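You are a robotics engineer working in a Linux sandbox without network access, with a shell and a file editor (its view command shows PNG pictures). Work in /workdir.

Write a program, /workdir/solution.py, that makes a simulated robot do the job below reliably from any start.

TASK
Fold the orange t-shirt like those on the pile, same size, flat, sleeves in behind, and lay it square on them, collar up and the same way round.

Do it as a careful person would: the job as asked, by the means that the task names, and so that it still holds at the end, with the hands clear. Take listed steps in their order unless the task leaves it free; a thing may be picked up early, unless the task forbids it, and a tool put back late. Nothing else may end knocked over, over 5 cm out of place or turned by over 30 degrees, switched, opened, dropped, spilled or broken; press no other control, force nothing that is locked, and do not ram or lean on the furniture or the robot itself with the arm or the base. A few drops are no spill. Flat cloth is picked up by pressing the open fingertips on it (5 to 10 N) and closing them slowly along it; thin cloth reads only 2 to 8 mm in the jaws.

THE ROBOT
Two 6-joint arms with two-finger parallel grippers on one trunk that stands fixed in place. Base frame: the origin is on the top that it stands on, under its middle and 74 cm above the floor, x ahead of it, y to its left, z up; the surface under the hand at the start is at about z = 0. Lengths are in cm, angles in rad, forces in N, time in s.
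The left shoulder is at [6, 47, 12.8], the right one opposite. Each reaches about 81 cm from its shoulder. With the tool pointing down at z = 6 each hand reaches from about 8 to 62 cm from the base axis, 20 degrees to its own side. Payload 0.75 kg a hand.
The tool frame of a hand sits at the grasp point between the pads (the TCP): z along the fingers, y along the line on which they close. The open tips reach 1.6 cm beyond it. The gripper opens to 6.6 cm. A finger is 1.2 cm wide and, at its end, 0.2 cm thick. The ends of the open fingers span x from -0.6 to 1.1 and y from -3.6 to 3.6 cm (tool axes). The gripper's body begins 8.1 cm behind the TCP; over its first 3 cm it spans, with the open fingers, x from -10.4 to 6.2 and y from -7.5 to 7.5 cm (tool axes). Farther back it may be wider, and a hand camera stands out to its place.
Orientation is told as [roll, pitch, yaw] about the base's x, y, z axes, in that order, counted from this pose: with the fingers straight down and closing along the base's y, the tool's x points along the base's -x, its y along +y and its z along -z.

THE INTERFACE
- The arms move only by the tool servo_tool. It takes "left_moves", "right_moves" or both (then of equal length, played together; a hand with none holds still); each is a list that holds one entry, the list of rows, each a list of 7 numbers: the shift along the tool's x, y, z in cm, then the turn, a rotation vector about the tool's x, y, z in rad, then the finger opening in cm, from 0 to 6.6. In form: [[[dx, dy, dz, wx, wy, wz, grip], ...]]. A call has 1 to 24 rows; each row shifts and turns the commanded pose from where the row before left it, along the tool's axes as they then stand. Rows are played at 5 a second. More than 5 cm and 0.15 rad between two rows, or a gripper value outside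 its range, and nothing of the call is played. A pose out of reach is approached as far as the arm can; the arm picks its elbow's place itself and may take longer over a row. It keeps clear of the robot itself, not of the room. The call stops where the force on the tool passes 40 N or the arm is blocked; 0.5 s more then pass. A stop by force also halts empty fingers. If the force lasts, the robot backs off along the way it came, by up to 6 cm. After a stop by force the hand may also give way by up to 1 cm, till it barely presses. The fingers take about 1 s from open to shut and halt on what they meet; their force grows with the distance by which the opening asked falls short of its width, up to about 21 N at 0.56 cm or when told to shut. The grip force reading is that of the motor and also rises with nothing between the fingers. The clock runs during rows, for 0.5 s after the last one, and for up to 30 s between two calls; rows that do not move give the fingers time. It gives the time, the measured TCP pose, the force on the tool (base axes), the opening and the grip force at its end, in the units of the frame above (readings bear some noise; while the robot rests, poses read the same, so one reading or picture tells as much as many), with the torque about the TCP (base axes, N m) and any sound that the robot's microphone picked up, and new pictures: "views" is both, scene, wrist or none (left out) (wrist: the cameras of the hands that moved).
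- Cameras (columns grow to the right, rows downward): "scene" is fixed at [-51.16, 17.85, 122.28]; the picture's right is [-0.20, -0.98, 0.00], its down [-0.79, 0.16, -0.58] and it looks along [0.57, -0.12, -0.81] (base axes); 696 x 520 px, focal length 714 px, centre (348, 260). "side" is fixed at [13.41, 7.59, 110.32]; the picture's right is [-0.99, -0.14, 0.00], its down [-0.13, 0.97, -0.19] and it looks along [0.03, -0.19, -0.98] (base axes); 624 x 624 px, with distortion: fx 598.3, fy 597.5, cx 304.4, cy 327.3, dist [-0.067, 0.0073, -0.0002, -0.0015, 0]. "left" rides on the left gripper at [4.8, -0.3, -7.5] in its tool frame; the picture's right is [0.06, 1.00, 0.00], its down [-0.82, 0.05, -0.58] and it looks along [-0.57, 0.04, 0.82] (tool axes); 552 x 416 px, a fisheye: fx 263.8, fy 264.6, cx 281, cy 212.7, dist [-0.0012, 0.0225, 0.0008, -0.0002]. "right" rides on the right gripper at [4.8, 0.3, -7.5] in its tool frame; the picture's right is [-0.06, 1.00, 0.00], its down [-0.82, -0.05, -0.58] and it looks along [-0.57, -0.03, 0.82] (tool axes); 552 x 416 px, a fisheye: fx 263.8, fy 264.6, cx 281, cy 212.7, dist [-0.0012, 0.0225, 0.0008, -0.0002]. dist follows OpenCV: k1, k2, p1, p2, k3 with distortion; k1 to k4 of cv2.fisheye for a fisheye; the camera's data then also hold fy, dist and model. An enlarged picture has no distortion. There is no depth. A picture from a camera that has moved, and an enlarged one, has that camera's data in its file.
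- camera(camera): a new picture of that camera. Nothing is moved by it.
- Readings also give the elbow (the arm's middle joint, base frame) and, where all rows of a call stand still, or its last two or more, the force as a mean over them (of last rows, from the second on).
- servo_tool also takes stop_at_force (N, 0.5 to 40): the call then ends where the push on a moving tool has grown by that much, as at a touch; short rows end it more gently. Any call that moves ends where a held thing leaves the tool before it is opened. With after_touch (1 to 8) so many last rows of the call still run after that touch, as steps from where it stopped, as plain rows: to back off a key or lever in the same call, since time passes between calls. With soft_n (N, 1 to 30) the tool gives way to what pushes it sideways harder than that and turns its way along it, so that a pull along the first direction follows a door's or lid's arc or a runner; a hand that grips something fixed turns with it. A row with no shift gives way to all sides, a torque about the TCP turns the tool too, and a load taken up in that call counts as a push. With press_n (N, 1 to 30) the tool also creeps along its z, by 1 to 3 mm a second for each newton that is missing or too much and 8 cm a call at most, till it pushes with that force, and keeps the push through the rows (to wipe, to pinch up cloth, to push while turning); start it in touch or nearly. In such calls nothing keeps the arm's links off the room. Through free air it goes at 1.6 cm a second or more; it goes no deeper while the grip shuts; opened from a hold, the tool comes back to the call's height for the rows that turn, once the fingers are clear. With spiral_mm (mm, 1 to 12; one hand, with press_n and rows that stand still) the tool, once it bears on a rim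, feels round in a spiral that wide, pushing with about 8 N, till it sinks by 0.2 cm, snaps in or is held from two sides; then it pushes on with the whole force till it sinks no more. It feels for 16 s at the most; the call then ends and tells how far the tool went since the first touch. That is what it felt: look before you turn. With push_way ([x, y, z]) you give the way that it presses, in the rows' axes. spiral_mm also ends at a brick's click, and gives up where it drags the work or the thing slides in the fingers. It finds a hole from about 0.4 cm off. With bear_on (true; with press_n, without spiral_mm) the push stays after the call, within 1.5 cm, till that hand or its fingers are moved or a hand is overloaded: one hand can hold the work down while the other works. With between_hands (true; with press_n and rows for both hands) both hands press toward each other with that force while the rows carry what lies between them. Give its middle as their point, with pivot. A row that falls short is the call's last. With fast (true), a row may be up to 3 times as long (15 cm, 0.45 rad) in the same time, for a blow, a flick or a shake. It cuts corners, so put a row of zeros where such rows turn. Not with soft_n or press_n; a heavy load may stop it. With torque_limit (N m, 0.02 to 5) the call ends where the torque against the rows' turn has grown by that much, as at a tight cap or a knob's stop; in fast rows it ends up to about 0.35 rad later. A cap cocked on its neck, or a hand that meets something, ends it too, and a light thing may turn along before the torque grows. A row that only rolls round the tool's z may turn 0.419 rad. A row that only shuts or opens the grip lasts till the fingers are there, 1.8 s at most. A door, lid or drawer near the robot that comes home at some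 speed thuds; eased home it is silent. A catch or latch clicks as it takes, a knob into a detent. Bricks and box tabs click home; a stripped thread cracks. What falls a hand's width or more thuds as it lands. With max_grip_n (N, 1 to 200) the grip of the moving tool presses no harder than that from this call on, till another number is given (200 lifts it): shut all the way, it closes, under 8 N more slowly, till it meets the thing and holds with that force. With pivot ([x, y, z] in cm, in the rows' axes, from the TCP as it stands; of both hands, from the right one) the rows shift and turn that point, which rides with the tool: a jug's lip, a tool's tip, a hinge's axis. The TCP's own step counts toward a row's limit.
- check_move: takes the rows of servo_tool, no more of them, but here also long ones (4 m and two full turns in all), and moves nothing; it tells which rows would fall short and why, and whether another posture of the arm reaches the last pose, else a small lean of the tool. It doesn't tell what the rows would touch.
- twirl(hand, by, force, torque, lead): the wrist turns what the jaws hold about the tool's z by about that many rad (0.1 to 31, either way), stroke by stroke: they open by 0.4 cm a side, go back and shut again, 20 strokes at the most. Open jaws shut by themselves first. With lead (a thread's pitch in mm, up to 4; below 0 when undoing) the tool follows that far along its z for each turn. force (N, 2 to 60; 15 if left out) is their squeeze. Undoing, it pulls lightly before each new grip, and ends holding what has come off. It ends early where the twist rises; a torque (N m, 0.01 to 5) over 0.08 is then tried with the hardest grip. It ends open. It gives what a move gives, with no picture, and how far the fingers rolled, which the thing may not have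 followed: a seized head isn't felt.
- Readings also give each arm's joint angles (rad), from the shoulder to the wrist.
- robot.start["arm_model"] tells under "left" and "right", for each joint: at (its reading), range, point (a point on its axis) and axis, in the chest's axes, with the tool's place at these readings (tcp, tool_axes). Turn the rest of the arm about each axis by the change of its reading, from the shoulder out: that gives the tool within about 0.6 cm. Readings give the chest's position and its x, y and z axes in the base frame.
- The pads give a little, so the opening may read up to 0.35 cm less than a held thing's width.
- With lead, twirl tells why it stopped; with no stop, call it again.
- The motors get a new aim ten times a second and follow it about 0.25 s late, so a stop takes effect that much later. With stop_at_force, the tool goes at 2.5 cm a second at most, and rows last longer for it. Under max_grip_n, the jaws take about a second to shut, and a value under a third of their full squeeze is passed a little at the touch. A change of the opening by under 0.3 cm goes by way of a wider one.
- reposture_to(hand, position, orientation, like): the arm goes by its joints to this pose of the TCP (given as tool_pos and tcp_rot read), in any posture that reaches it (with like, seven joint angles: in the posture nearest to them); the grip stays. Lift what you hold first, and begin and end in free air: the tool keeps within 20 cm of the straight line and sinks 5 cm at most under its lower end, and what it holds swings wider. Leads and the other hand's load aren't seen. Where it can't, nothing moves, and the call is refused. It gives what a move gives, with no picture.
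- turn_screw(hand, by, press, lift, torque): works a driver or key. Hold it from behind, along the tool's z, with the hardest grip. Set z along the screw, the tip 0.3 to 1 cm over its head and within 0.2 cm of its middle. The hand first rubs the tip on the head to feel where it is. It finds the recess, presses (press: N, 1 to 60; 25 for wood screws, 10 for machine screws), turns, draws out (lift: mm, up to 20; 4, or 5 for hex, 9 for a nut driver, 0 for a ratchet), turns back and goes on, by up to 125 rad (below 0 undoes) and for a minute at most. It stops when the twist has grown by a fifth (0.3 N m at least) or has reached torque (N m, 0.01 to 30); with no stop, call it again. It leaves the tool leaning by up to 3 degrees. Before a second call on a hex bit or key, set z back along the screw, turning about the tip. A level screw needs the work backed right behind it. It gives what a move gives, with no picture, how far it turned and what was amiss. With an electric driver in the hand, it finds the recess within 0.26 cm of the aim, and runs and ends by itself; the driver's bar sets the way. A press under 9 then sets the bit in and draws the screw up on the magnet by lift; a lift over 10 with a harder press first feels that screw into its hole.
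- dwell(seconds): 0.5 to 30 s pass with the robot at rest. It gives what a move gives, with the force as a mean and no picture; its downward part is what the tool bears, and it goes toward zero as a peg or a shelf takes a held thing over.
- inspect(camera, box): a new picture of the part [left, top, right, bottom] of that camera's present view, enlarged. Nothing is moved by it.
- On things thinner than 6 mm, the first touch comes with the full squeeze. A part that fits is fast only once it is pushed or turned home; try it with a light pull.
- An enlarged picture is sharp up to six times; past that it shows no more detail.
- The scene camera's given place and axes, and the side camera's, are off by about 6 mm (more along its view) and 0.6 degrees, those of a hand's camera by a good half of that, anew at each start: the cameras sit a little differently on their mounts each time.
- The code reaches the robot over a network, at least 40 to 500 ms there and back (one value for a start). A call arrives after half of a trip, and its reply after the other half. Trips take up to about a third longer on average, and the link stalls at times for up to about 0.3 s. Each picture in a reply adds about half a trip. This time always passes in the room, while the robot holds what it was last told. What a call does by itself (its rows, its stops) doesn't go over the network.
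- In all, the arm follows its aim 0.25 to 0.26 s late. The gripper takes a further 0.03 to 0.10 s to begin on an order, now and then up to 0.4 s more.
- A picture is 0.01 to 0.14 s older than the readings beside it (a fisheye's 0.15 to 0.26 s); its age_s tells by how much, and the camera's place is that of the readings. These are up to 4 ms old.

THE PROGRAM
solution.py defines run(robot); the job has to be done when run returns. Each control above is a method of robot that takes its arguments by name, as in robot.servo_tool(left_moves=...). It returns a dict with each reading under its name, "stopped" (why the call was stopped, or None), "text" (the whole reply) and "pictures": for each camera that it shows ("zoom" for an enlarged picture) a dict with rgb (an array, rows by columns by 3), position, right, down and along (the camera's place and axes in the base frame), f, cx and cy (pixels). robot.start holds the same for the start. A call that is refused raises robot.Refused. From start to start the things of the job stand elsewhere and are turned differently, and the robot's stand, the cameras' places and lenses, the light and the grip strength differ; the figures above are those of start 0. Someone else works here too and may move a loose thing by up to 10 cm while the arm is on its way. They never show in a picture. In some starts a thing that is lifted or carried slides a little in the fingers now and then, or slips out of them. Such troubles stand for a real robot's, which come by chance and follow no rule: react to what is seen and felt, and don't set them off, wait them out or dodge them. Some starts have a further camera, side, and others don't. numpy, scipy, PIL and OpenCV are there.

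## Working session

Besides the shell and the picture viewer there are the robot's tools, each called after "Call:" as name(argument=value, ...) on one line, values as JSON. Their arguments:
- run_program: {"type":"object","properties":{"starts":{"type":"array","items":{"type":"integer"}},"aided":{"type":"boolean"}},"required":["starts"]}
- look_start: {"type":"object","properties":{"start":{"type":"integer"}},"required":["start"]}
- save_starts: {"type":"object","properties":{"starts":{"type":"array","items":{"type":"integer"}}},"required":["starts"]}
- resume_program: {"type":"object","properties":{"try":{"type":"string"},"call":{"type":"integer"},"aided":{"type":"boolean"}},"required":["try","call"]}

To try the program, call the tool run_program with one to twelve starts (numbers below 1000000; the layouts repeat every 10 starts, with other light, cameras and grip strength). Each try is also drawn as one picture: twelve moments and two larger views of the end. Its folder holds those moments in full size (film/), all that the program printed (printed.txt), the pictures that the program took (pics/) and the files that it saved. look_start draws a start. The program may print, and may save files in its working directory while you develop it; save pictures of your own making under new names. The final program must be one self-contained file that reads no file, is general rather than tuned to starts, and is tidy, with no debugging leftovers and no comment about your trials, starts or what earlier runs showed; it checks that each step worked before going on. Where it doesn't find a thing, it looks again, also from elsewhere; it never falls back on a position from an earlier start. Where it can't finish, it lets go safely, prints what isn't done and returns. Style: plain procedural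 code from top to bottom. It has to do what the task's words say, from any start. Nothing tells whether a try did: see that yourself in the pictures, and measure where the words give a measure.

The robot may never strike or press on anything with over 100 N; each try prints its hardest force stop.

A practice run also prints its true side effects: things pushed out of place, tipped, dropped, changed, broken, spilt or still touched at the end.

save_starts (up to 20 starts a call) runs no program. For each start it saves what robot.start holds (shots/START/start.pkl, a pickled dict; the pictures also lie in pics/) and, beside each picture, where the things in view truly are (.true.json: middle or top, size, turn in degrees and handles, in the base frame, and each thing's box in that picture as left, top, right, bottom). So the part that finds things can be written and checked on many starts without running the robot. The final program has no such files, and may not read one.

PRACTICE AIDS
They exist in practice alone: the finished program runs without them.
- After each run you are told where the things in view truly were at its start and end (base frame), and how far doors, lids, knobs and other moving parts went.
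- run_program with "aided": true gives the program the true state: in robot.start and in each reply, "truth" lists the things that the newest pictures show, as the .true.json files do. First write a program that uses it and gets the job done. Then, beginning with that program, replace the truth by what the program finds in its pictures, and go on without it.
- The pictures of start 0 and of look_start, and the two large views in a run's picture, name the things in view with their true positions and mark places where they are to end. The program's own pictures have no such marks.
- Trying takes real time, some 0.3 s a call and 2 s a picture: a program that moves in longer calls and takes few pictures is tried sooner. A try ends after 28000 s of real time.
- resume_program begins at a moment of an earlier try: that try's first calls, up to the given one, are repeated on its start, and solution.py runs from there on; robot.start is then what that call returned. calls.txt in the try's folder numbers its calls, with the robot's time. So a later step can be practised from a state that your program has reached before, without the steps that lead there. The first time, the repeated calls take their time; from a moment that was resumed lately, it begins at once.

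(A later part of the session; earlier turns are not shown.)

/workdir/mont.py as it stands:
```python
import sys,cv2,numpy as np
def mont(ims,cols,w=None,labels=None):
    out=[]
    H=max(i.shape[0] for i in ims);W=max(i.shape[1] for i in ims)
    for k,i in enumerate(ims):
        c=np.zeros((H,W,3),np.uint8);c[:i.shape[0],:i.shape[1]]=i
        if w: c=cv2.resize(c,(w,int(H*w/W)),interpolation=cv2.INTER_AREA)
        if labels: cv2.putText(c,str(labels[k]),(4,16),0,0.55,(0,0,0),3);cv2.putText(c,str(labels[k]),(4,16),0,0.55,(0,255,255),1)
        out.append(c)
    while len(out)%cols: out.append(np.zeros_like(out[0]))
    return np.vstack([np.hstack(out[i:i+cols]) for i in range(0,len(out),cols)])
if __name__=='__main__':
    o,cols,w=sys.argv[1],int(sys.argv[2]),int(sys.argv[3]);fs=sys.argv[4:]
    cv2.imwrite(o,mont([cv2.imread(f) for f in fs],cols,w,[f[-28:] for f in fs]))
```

View /workdir/v/a.png

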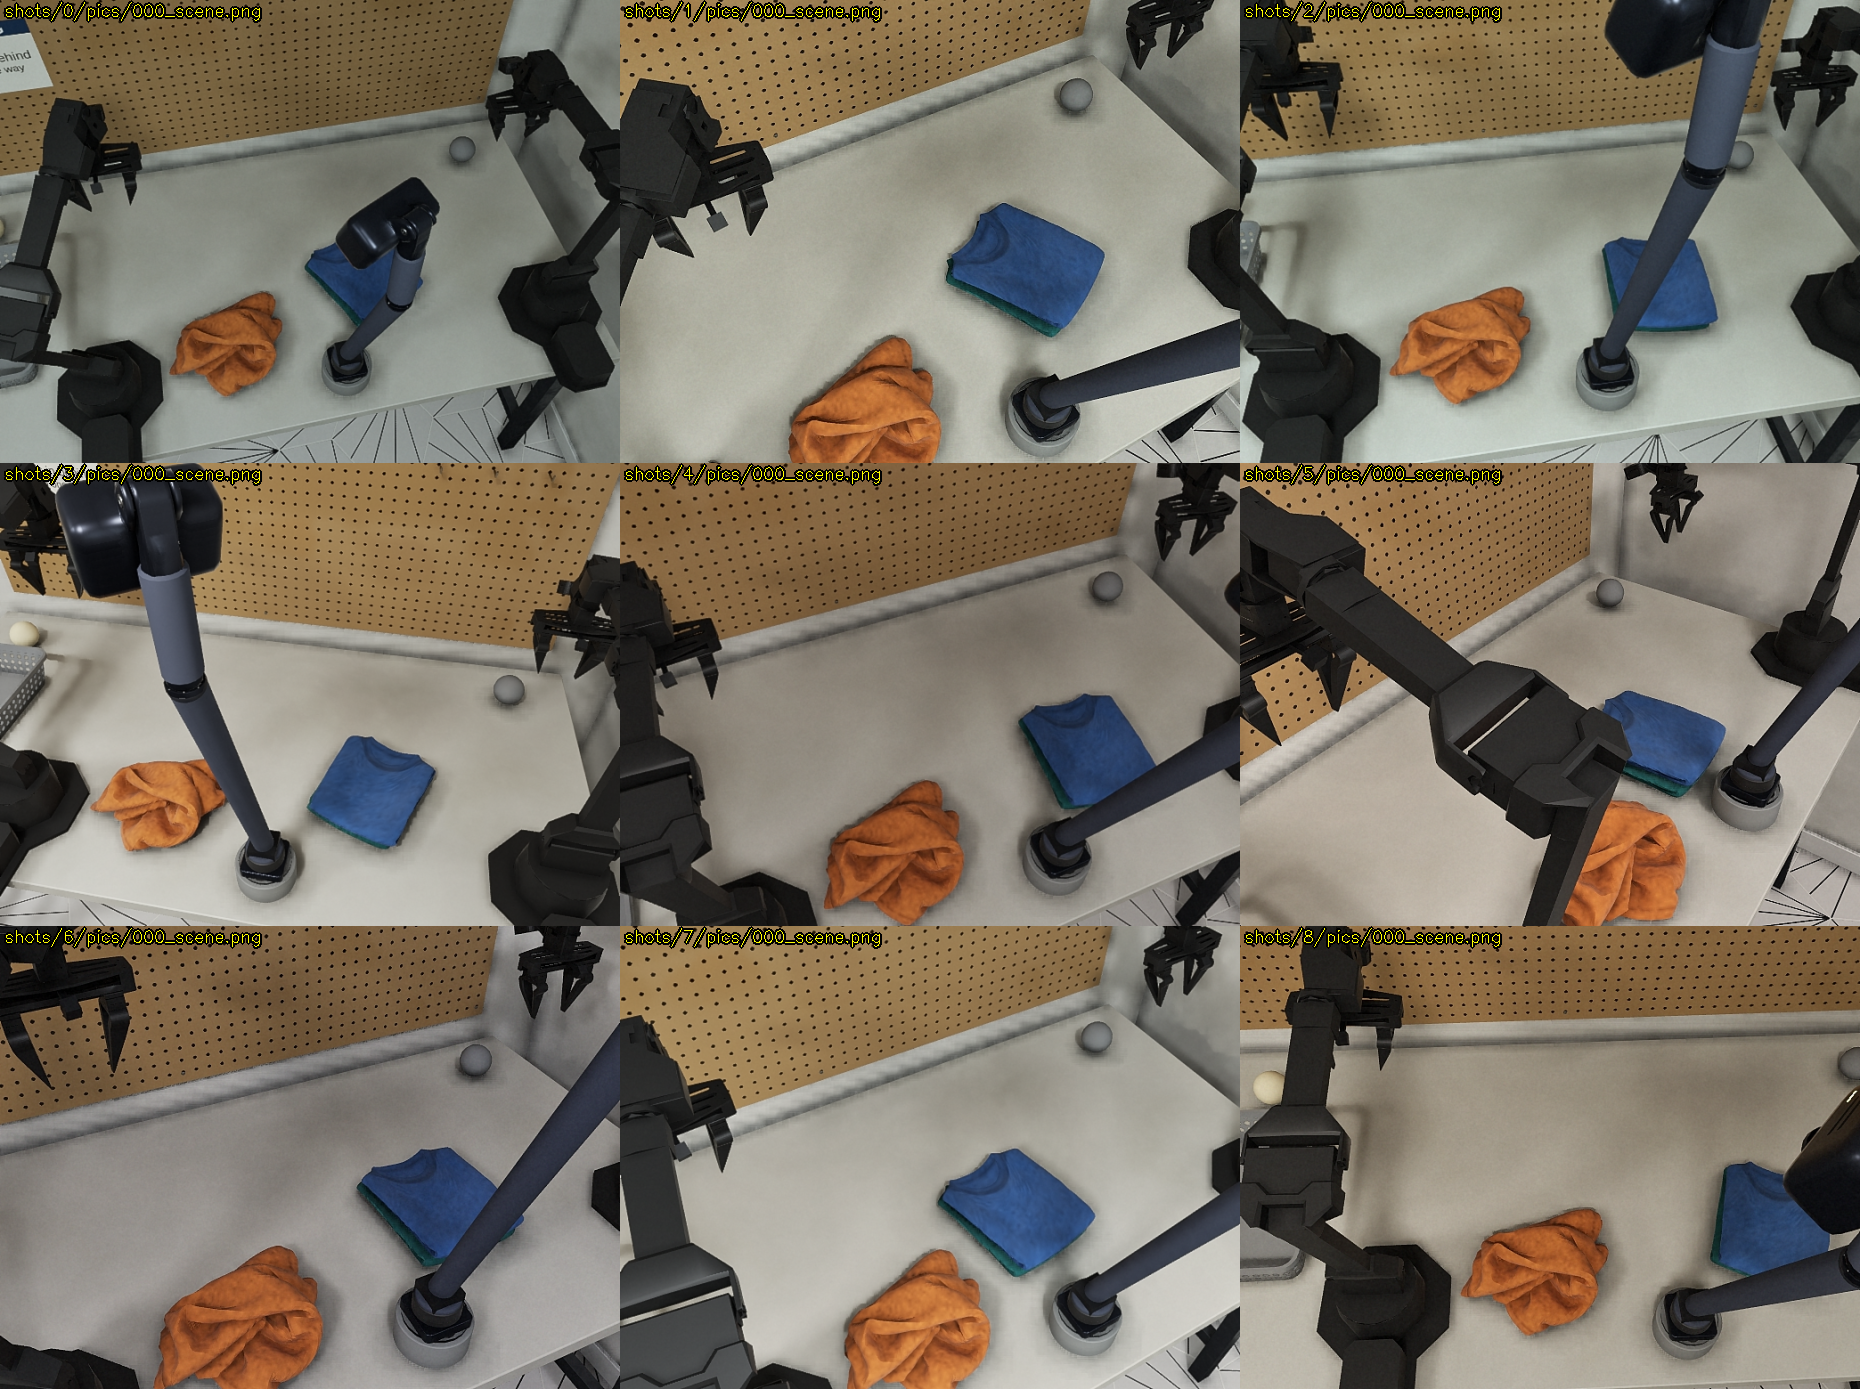

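View /workdir/v/b.png

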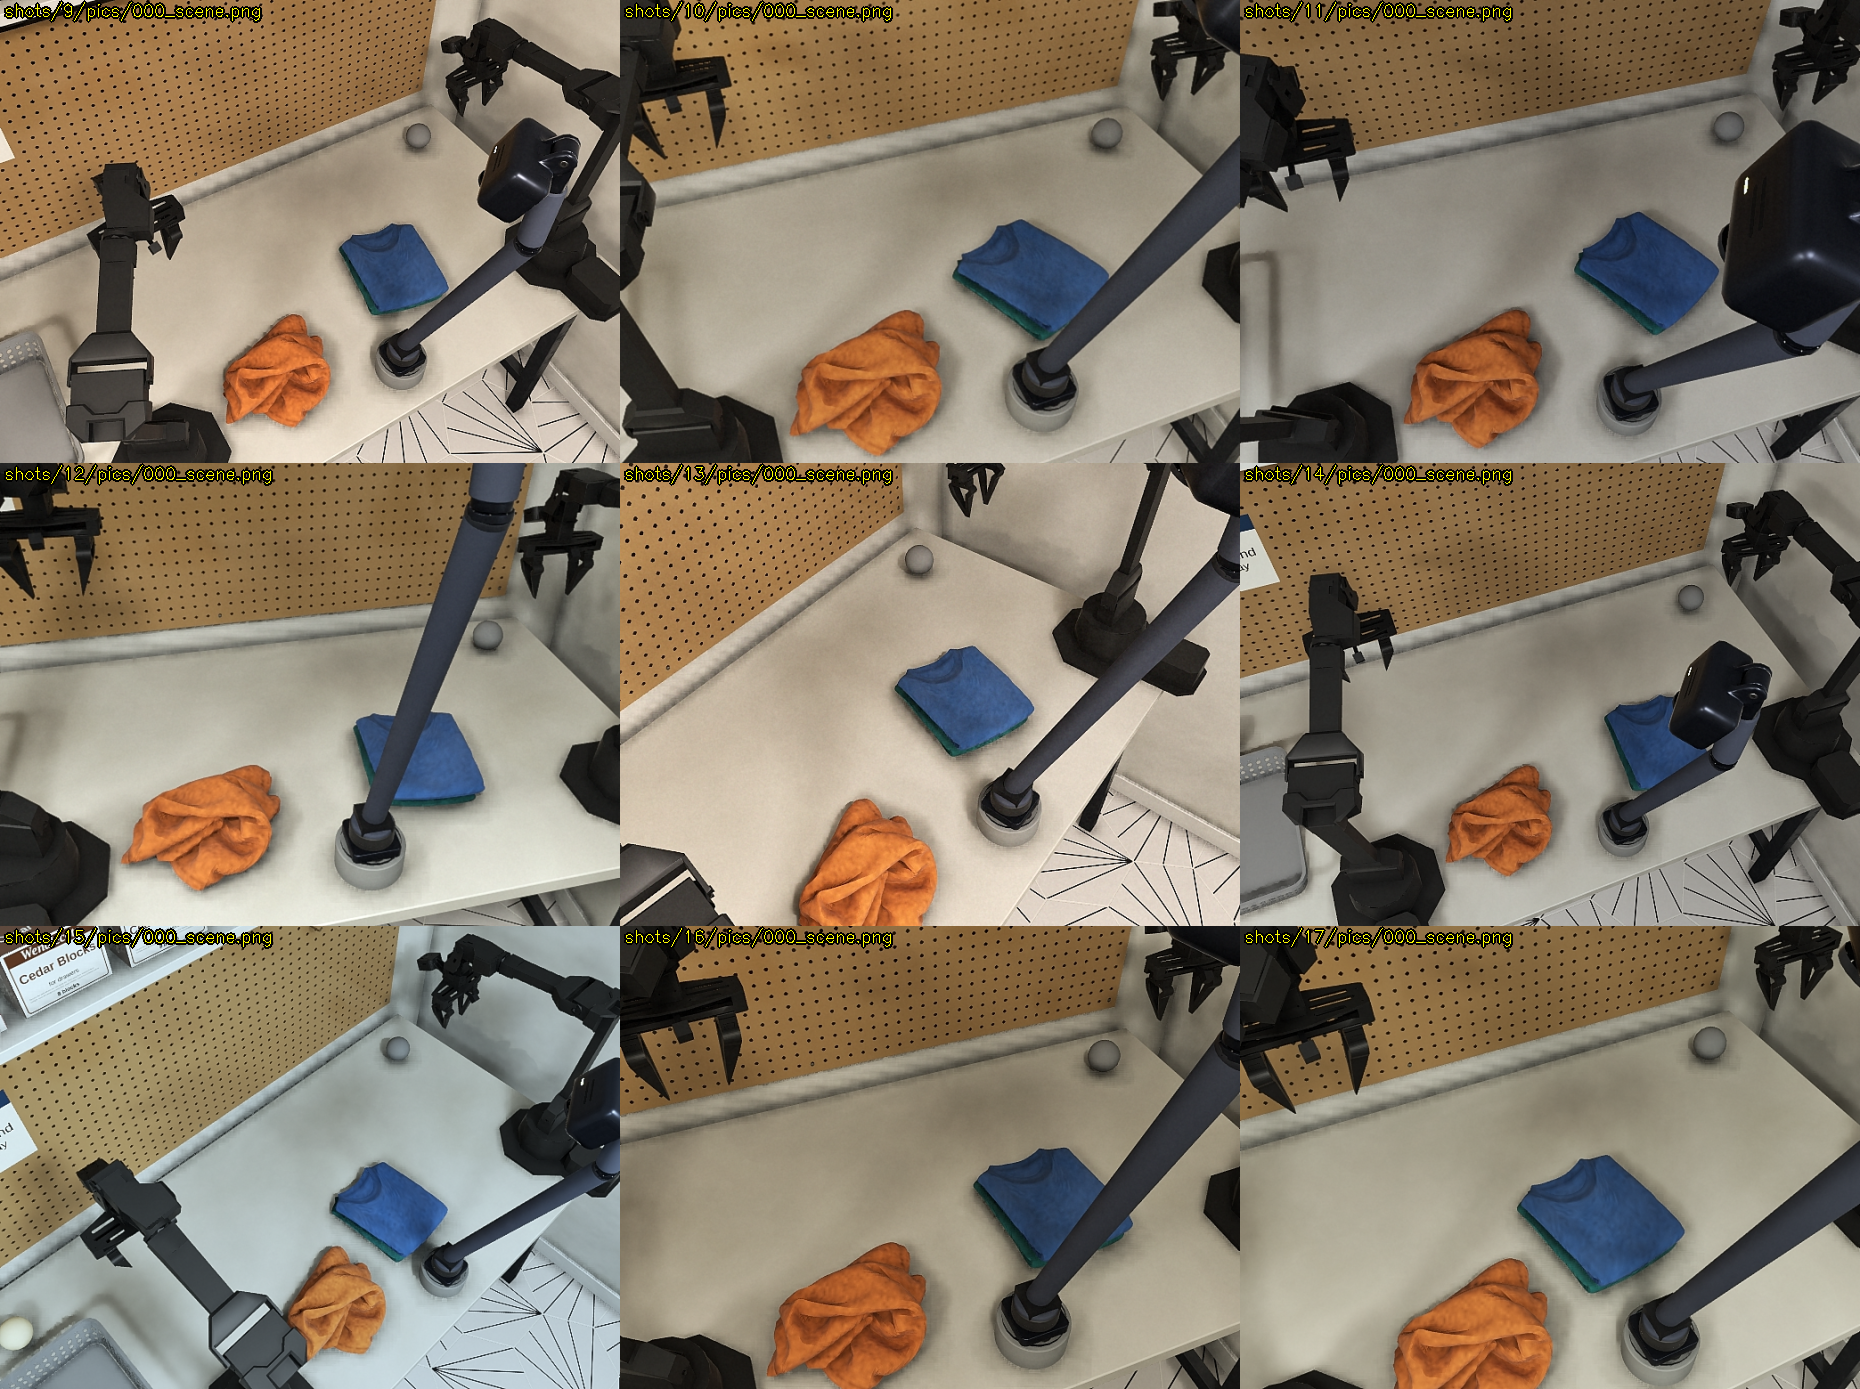

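View /workdir/v/c.png

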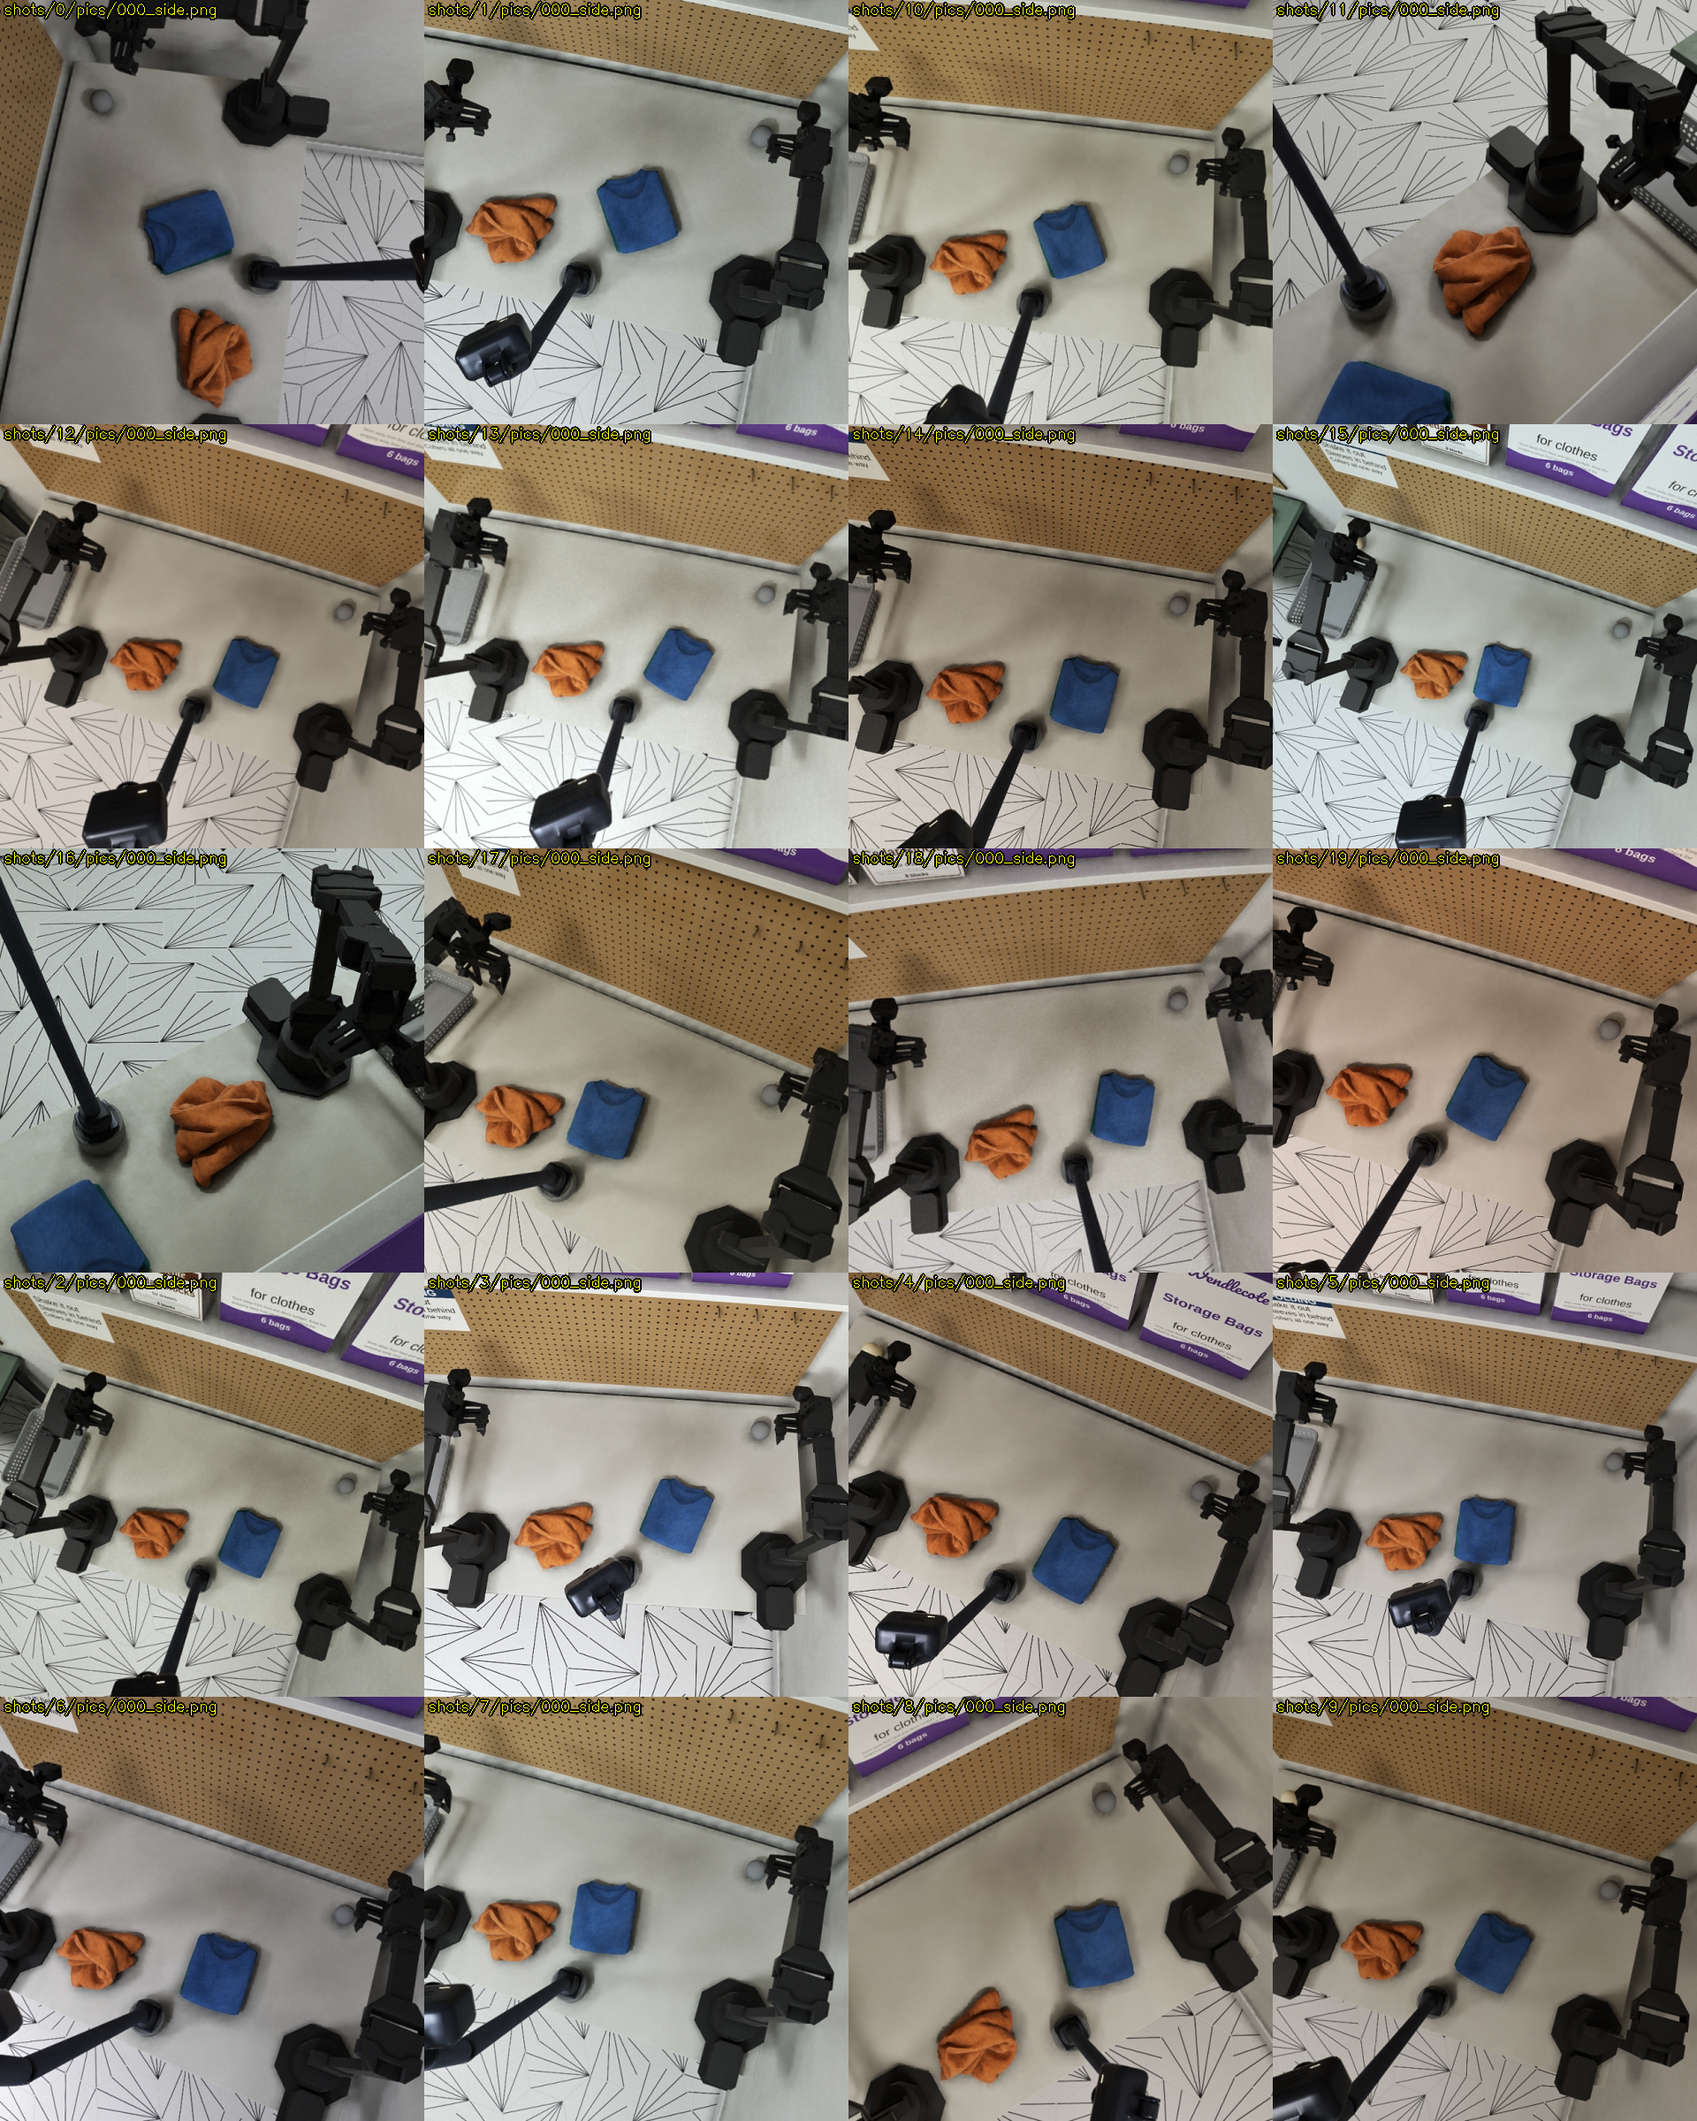

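```bash
cd /workdir; python -c "
import pickle,json
for s in range(20):
    d=pickle.load(open(f'shots/{s}/start.pkl','rb'))
    t=json.load(open(f'shots/{s}/pics/000_scene.true.json'))['things']
    print(s,t[0]['centre'],t[0]['own_corners'],t[0]['neck'],[ (x['name'],x['centre']) for x in t[1:]],d['left_tool_pos'],d['right_tool_pos'],d['chest position'], d['pictures']['left']['f'],d['pictures']['left']['rgb'].shape)
"; python -c "
import cv2,scipy,numpy,PIL;print(cv2.__version__,scipy.__version__,numpy.__version__,PIL.__version__)"; ls $(python -c "import numpy,os;print(os.path.dirname(os.path.dirname(numpy.__file__)))"); lscpu | head -30; df -h /workdir
```

```text
0 [11.1, 21.4, 2.6] [[12.9, 20.7, 0.1], [9.5, 26.5, 0.1], [7.3, 30.1, 0.5], [17.8, 14.1, 0.1]] [11.1, 32.9, 0.1] [('wool dryer ball', [51.4, -43.0, 3.3])] [25.32, 37.98, 35.52] [39.44, -46.94, 20.17] [0.02, 0.01, 12.8] 263.8 (416, 552, 3)
1 [11.1, 21.4, 2.6] [[12.9, 20.7, 0.1], [9.5, 26.5, 0.1], [7.3, 30.1, 0.5], [17.8, 14.1, 0.1]] [11.1, 32.9, 0.1] [('wool dryer ball', [51.4, -43.0, 3.3]), ('folded blue t-shirt', [22.7, -12.1, 3.1]), ('folded teal t-shirt', [23.3, -11.6, 1.0])] [28.57, 30.63, 30.57] [39.45, -46.97, 20.21] [-0.01, -0.01, 12.81] 263.8 (416, 552, 3)
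2 [11.1, 21.4, 2.6] [[12.9, 20.7, 0.1], [9.5, 26.5, 0.1], [7.3, 30.1, 0.5], [17.8, 14.1, 0.1]] [11.1, 32.9, 0.1] [('wool dryer ball', [51.4, -43.0, 3.3]), ('shirt basket', [25.4, 72.0, 3.8]), ('folded blue t-shirt', [18.6, -14.0, 3.1]), ('folded teal t-shirt', [19.6, -14.2, 1.0]), ('wool dryer ball', [50.4, 73.0, 3.3])] [34.61, 43.41, 31.27] [39.5, -46.97, 20.24] [-0.01, 0.01, 12.81] 263.8 (416, 552, 3)
3 [11.1, 21.4, 2.6] [[12.9, 20.7, 0.1], [9.5, 26.5, 0.1], [7.3, 30.1, 0.5], [17.8, 14.1, 0.1]] [11.1, 32.9, 0.1] [('wool dryer ball', [51.4, -43.0, 3.3]), ('folded blue t-shirt', [20.0, -15.9, 3.1]), ('folded teal t-shirt', [20.9, -15.7, 1.0]), ('shirt basket', [25.4, 72.0, 3.8])] [29.8, 42.95, 32.83] [39.46, -47.04, 20.17] [-0.01, 0.01, 12.8] 263.8 (416, 552, 3)
4 [11.1, 21.4, 2.6] [[12.9, 20.7, 0.1], [9.5, 26.5, 0.1], [7.3, 30.1, 0.5], [17.8, 14.1, 0.1]] [11.1, 32.9, 0.1] [('wool dryer ball', [51.4, -43.0, 3.3]), ('shirt basket', [25.4, 72.0, 3.8]), ('wool dryer ball', [50.4, 73.0, 3.3]), ('folded blue t-shirt', [16.3, -16.0, 3.1]), ('folded teal t-shirt', [17.3, -16.2, 1.0])] [32.85, 44.97, 25.25] [39.47, -46.95, 20.19] [0.01, 0.02, 12.8] 263.8 (416, 552, 3)
5 [11.1, 21.4, 2.6] [[12.9, 20.7, 0.1], [9.5, 26.5, 0.1], [7.3, 30.1, 0.5], [17.8, 14.1, 0.1]] [11.1, 32.9, 0.1] [('wool dryer ball', [51.4, -43.0, 3.3]), ('shirt basket', [25.4, 72.0, 3.8]), ('wool dryer ball', [50.4, 73.0, 3.3])] [33.15, 47.7, 33.38] [39.48, -46.94, 20.19] [0.0, -0.0, 12.8] 263.8 (416, 552, 3)
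6 [11.1, 21.4, 2.6] [[12.9, 20.7, 0.1], [9.5, 26.5, 0.1], [7.3, 30.1, 0.5], [17.8, 14.1, 0.1]] [11.1, 32.9, 0.1] [('wool dryer ball', [51.4, -43.0, 3.3]), ('folded blue t-shirt', [19.9, -13.7, 3.1]), ('folded teal t-shirt', [21.2, -12.9, 1.0])] [25.58, 33.26, 35.74] [39.43, -46.93, 20.19] [-0.0, 0.01, 12.81] 263.8 (416, 552, 3)
7 [11.1, 21.4, 2.6] [[12.9, 20.7, 0.1], [9.5, 26.5, 0.1], [7.3, 30.1, 0.5], [17.8, 14.1, 0.1]] [11.1, 32.9, 0.1] [('wool dryer ball', [51.4, -43.0, 3.3]), ('shirt basket', [25.4, 72.0, 3.8]), ('wool dryer ball', [50.4, 73.0, 3.3])] [29.51, 43.31, 29.62] [39.5, -47.12, 20.2] [-0.01, 0.01, 12.8] 263.8 (416, 552, 3)
8 [11.1, 21.4, 2.6] [[12.9, 20.7, 0.1], [9.5, 26.5, 0.1], [7.3, 30.1, 0.5], [17.8, 14.1, 0.1]] [11.1, 32.9, 0.1] [('wool dryer ball', [51.4, -43.0, 3.3]), ('shirt basket', [25.4, 72.0, 3.8]), ('wool dryer ball', [50.4, 73.0, 3.3]), ('folded blue t-shirt', [17.0, -17.8, 3.1]), ('folded teal t-shirt', [17.9, -17.6, 1.0])] [32.33, 47.58, 29.2] [39.45, -46.97, 20.19] [-0.01, 0.03, 12.77] 263.8 (416, 552, 3)
9 [11.1, 21.4, 2.6] [[12.9, 20.7, 0.1], [9.5, 26.5, 0.1], [7.3, 30.1, 0.5], [17.8, 14.1, 0.1]] [11.1, 32.9, 0.1] [('wool dryer ball', [51.4, -43.0, 3.3]), ('folded blue t-shirt', [20.3, -12.7, 3.1]), ('folded teal t-shirt', [21.3, -12.9, 1.0])] [26.65, 37.05, 30.58] [39.48, -46.98, 20.21] [-0.0, -0.0, 12.79] 263.8 (416, 552, 3)
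10 [11.1, 21.4, 2.6] [[12.9, 20.7, 0.1], [9.5, 26.5, 0.1], [7.3, 30.1, 0.5], [17.8, 14.1, 0.1]] [11.1, 32.9, 0.1] [('wool dryer ball', [51.4, -43.0, 3.3])] [35.89, 38.59, 31.64] [39.46, -46.95, 20.21] [0.0, 0.01, 12.81] 263.8 (416, 552, 3)
11 [11.1, 21.4, 2.6] [[12.9, 20.7, 0.1], [9.5, 26.5, 0.1], [7.3, 30.1, 0.5], [17.8, 14.1, 0.1]] [11.1, 32.9, 0.1] [('wool dryer ball', [51.4, -43.0, 3.3]), ('folded blue t-shirt', [22.7, -12.1, 3.1]), ('folded teal t-shirt', [23.3, -11.6, 1.0])] [27.49, 38.07, 34.24] [39.47, -46.97, 20.23] [0.0, 0.01, 12.77] 263.8 (416, 552, 3)
12 [11.1, 21.4, 2.6] [[12.9, 20.7, 0.1], [9.5, 26.5, 0.1], [7.3, 30.1, 0.5], [17.8, 14.1, 0.1]] [11.1, 32.9, 0.1] [('wool dryer ball', [51.4, -43.0, 3.3]), ('folded blue t-shirt', [18.6, -14.0, 3.1]), ('folded teal t-shirt', [19.6, -14.2, 1.0])] [30.04, 39.01, 33.71] [39.49, -46.95, 20.23] [0.02, 0.01, 12.81] 263.8 (416, 552, 3)
13 [11.1, 21.4, 2.6] [[12.9, 20.7, 0.1], [9.5, 26.5, 0.1], [7.3, 30.1, 0.5], [17.8, 14.1, 0.1]] [11.1, 32.9, 0.1] [('wool dryer ball', [51.4, -43.0, 3.3]), ('folded blue t-shirt', [20.0, -15.9, 3.1]), ('folded teal t-shirt', [20.9, -15.7, 1.0]), ('shirt basket', [25.4, 72.0, 3.8])] [32.79, 43.11, 32.81] [39.47, -47.01, 20.17] [0.0, -0.01, 12.79] 263.8 (416, 552, 3)
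14 [11.1, 21.4, 2.6] [[12.9, 20.7, 0.1], [9.5, 26.5, 0.1], [7.3, 30.1, 0.5], [17.8, 14.1, 0.1]] [11.1, 32.9, 0.1] [('wool dryer ball', [51.4, -43.0, 3.3]), ('folded blue t-shirt', [16.3, -16.0, 3.1]), ('folded teal t-shirt', [17.3, -16.2, 1.0])] [34.11, 38.39, 32.11] [39.45, -46.96, 20.19] [0.0, -0.02, 12.8] 263.8 (416, 552, 3)
15 [11.1, 21.4, 2.6] [[12.9, 20.7, 0.1], [9.5, 26.5, 0.1], [7.3, 30.1, 0.5], [17.8, 14.1, 0.1]] [11.1, 32.9, 0.1] [('wool dryer ball', [51.4, -43.0, 3.3]), ('shirt basket', [25.4, 72.0, 3.8]), ('wool dryer ball', [50.4, 73.0, 3.3])] [31.14, 47.87, 32.9] [39.51, -46.98, 20.19] [0.01, 0.02, 12.8] 263.8 (416, 552, 3)
16 [11.1, 21.4, 2.6] [[12.9, 20.7, 0.1], [9.5, 26.5, 0.1], [7.3, 30.1, 0.5], [17.8, 14.1, 0.1]] [11.1, 32.9, 0.1] [('wool dryer ball', [51.4, -43.0, 3.3]), ('folded blue t-shirt', [19.9, -13.7, 3.1]), ('folded teal t-shirt', [21.2, -12.9, 1.0])] [25.43, 33.36, 35.81] [39.43, -46.93, 20.18] [0.01, -0.01, 12.81] 263.8 (416, 552, 3)
17 [11.1, 21.4, 2.6] [[12.9, 20.7, 0.1], [9.5, 26.5, 0.1], [7.3, 30.1, 0.5], [17.8, 14.1, 0.1]] [11.1, 32.9, 0.1] [('wool dryer ball', [51.4, -43.0, 3.3])] [28.49, 30.74, 35.56] [39.51, -47.12, 20.22] [-0.02, -0.01, 12.8] 263.8 (416, 552, 3)
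18 [11.1, 21.4, 2.6] [[12.9, 20.7, 0.1], [9.5, 26.5, 0.1], [7.3, 30.1, 0.5], [17.8, 14.1, 0.1]] [11.1, 32.9, 0.1] [('wool dryer ball', [51.4, -43.0, 3.3]), ('folded blue t-shirt', [17.0, -17.8, 3.1]), ('folded teal t-shirt', [17.9, -17.6, 1.0])] [31.4, 38.77, 33.3] [39.45, -46.96, 20.2] [-0.01, -0.0, 12.8] 263.8 (416, 552, 3)
19 [11.1, 21.4, 2.6] [[12.9, 20.7, 0.1], [9.5, 26.5, 0.1], [7.3, 30.1, 0.5], [17.8, 14.1, 0.1]] [11.1, 32.9, 0.1] [('wool dryer ball', [51.4, -43.0, 3.3]), ('folded blue t-shirt', [20.3, -12.7, 3.1]), ('folded teal t-shirt', [21.3, -12.9, 1.0])] [33.46, 35.05, 29.08] [39.45, -47.0, 20.2] [-0.0, 0.0, 12.81] 263.8 (416, 552, 3)
4.12.0 1.16.1 2.3.5 12.3.0
OpenGL
PIL
__pycache__
absl
absl_py-2.2.2.dist-info
etils
etils-1.12.0.dist-info
fsspec
fsspec-2024.12.0.dist-info
glfw
glfw-2.10.0.dist-info
importlib_resources
importlib_resources-6.4.4.dist-info
mujoco
mujoco-3.10.0.dist-info
mujoco.libs
numpy
numpy-2.3.5.dist-info
numpy.libs
pillow-12.3.0.dist-info
pillow.libs
pyopengl-3.1.10.dist-info
scipy
scipy-1.16.1.dist-info
scipy.libs
typing_extensions-4.15.0.dist-info
typing_extensions.py
zipp
zipp-3.21.0.dist-info
Filesystem      Size  Used Avail Use% Mounted on
/dev/vda        252G  1.5G   80G   2% /bash: lscpu: command not found
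```

Call:
look_start(start=3)

```text
clock: 0.0
left_tool_pos: [29.8, 42.95, 32.83]
left_tcp_rot: [0.003, 0.016, 0.0]
left_ft_force: [-0.2, 0.1, 0.0]
left_torque: [0.0, -0.02, -0.03]
left_finger_gap: 6.61
left_grasp_force: 0.0
left_joint angles: [0.169, -0.326, 0.0, 1.569, 0.0, 1.915, 0.169]
left_elbow: [2.1, 47.71, 43.1]
right_tool_pos: [39.46, -47.04, 20.17]
right_tcp_rot: [-0.002, 0.019, -0.004]
right_ft_force: [0.6, 0.0, 0.3]
right_torque: [-0.01, 0.03, 0.01]
right_finger_gap: 6.61
right_grasp_force: 0.2
right_joint angles: [0.0, -0.065, 0.0, 1.735, -0.002, 1.492, 0.003]
right_elbow: [10.0, -47.01, 43.11]
chest position: [-0.01, 0.01, 12.8]
chest axes: [[1.0, 0.0, 0.0], [0.0, 1.0, 0.0], [0.0, 0.0, 1.0]]
pictures: runs/002_start3/pics/000_scene.png, runs/002_start3/pics/000_right.png, runs/002_start3/pics/000_left.png, runs/002_start3/pics/000_side.png
```

```bash
cd /workdir; python mont.py v/a.png 2 696 runs/002_start3/pics/000_{scene,side}.png; cat shots/3/pics/000_scene.true.json; echo; cat shots/4/pics/000_side.true.json; for s in 0 1 2 3 4 5 6 7 8 9; do python - <<E
import json,glob
seen={}
for f in glob.glob('shots/$s/pics/*.true.json')+glob.glob('shots/1$s/pics/*.true.json'):
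    for t in json.load(open(f))['things']: seen[t['name']]=t
print($s,{k:v for k,v in seen.get('folded blue t-shirt',{}).items() if k!='box'}, list(seen))
E
done
```

```text
{"time_s": 0.0, "things": [{"name": "orange t-shirt", "centre": [11.1, 21.4, 2.6], "corners": [[0.0, 24.9, 0.5], [4.9, 13.5, 3.1], [21.0, 12.3, 0.7], [14.5, 32.4, 0.8]], "top_z": 7.3, "own_corners": [[12.9, 20.7, 0.1], [9.5, 26.5, 0.1], [7.3, 30.1, 0.5], [17.8, 14.1, 0.1]], "lies_open": 0.24, "neck": [11.1, 32.9, 0.1], "box": [101, 332, 254, 436]}, {"name": "wool dryer ball", "centre": [51.4, -43.0, 3.3], "size": [6.4, 6.4, 6.6], "yaw": -94.0, "tilt": 0, "foot_top_z": [0.0, 6.6], "box": [554, 238, 589, 271]}, {"name": "folded blue t-shirt", "centre": [20.0, -15.9, 3.1], "size": [18.9, 22.9, 2.1], "yaw": -109.0, "tilt": 0, "foot_top_z": [2.1, 4.2], "box": [347, 306, 489, 431]}, {"name": "folded teal t-shirt", "centre": [20.9, -15.7, 1.0], "size": [18.9, 22.9, 2.1], "yaw": -111.0, "tilt": 0, "foot_top_z": [-0.2, 2.2], "box": [344, 347, 486, 434]}, {"name": "shirt basket", "centre": [25.4, 72.0, 3.8], "size": [31.0, 23.5, 7.5], "yaw": 0.0, "tilt": 0, "foot_top_z": [0.0, 7.5], "box": [0, 202, 53, 311]}]}
{"time_s": 0.0, "things": [{"name": "orange t-shirt", "centre": [11.1, 21.4, 2.6], "corners": [[0.0, 24.9, 0.5], [4.9, 13.5, 3.1], [21.0, 12.3, 0.7], [14.5, 32.4, 0.8]], "top_z": 7.3, "own_corners": [[12.9, 20.7, 0.1], [9.5, 26.5, 0.1], [7.3, 30.1, 0.5], [17.8, 14.1, 0.1]], "lies_open": 0.24, "neck": [11.1, 32.9, 0.1], "box": [90, 328, 218, 419]}, {"name": "wool dryer ball", "centre": [51.4, -43.0, 3.3], "size": [6.4, 6.4, 6.6], "yaw": -94.0, "tilt": 0, "foot_top_z": [0.0, 6.6], "box": [503, 306, 535, 338]}, {"name": "shirt basket", "centre": [25.4, 72.0, 3.8], "size": [31.0, 23.5, 7.5], "yaw": 0.0, "tilt":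 0, "foot_top_z": [0.0, 7.5], "box": [-30, 126, 55, 292]}, {"name": "wool dryer ball", "centre": [50.4, 73.0, 3.3], "size": [6.4, 6.4, 6.6], "yaw": -93.0, "tilt": 0, "foot_top_z": [0.0, 6.6], "box": [19, 102, 50, 124]}, {"name": "folded blue t-shirt", "centre": [16.3, -16.0, 3.1], "size": [18.9, 22.9, 2.1], "yaw": -95.0, "tilt": 0, "foot_top_z": [2.1, 4.2], "box": [271, 362, 392, 488]}, {"name": "folded teal t-shirt", "centre": [17.3, -16.2, 1.0], "size": [18.9, 22.9, 2.1], "yaw": -98.0, "tilt": 0, "foot_top_z": [-0.2, 2.2], "box": [269, 360, 376, 443]}]}0 {} ['orange t-shirt', 'wool dryer ball']
1 {'name': 'folded blue t-shirt', 'centre': [22.7, -12.1, 3.1], 'size': [18.9, 22.9, 2.1], 'yaw': -59.0, 'tilt': 0, 'foot_top_z': [2.1, 4.2]} ['orange t-shirt', 'wool dryer ball', 'folded blue t-shirt', 'folded teal t-shirt']
2 {'name': 'folded blue t-shirt', 'centre': [18.6, -14.0, 3.1], 'size': [18.9, 22.9, 2.1], 'yaw': -95.0, 'tilt': 0, 'foot_top_z': [2.1, 4.2]} ['orange t-shirt', 'wool dryer ball', 'shirt basket', 'folded blue t-shirt', 'folded teal t-shirt']
3 {'name': 'folded blue t-shirt', 'centre': [20.0, -15.9, 3.1], 'size': [18.9, 22.9, 2.1], 'yaw': -109.0, 'tilt': 0, 'foot_top_z': [2.1, 4.2]} ['orange t-shirt', 'wool dryer ball', 'folded blue t-shirt', 'folded teal t-shirt', 'shirt basket']
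4 {'name': 'folded blue t-shirt', 'centre': [16.3, -16.0, 3.1], 'size': [18.9, 22.9, 2.1], 'yaw': -95.0, 'tilt': 0, 'foot_top_z': [2.1, 4.2]} ['orange t-shirt', 'wool dryer ball', 'shirt basket', 'folded blue t-shirt', 'folded teal t-shirt']
5 {} ['orange t-shirt', 'wool dryer ball', 'shirt basket']
6 {'name': 'folded blue t-shirt', 'centre': [19.9, -13.7, 3.1], 'size': [18.9, 22.9, 2.1], 'yaw': -85.0, 'tilt': 0, 'foot_top_z': [2.1, 4.2]} ['orange t-shirt', 'wool dryer ball', 'folded blue t-shirt', 'folded teal t-shirt']
7 {} ['orange t-shirt', 'wool dryer ball', 'shirt basket']
8 {'name': 'folded blue t-shirt', 'centre': [17.0, -17.8, 3.1], 'size': [18.9, 22.9, 2.1], 'yaw': -109.0, 'tilt': 0, 'foot_top_z': [2.1, 4.2]} ['orange t-shirt', 'wool dryer ball', 'shirt basket', 'folded blue t-shirt', 'folded teal t-shirt']
9 {'name': 'folded blue t-shirt', 'centre': [20.3, -12.7, 3.1], 'size': [18.9, 22.9, 2.1], 'yaw': -100.0, 'tilt': 0, 'foot_top_z': [2.1, 4.2]} ['orange t-shirt', 'wool dryer ball', 'folded blue t-shirt', 'folded teal t-shirt']
```

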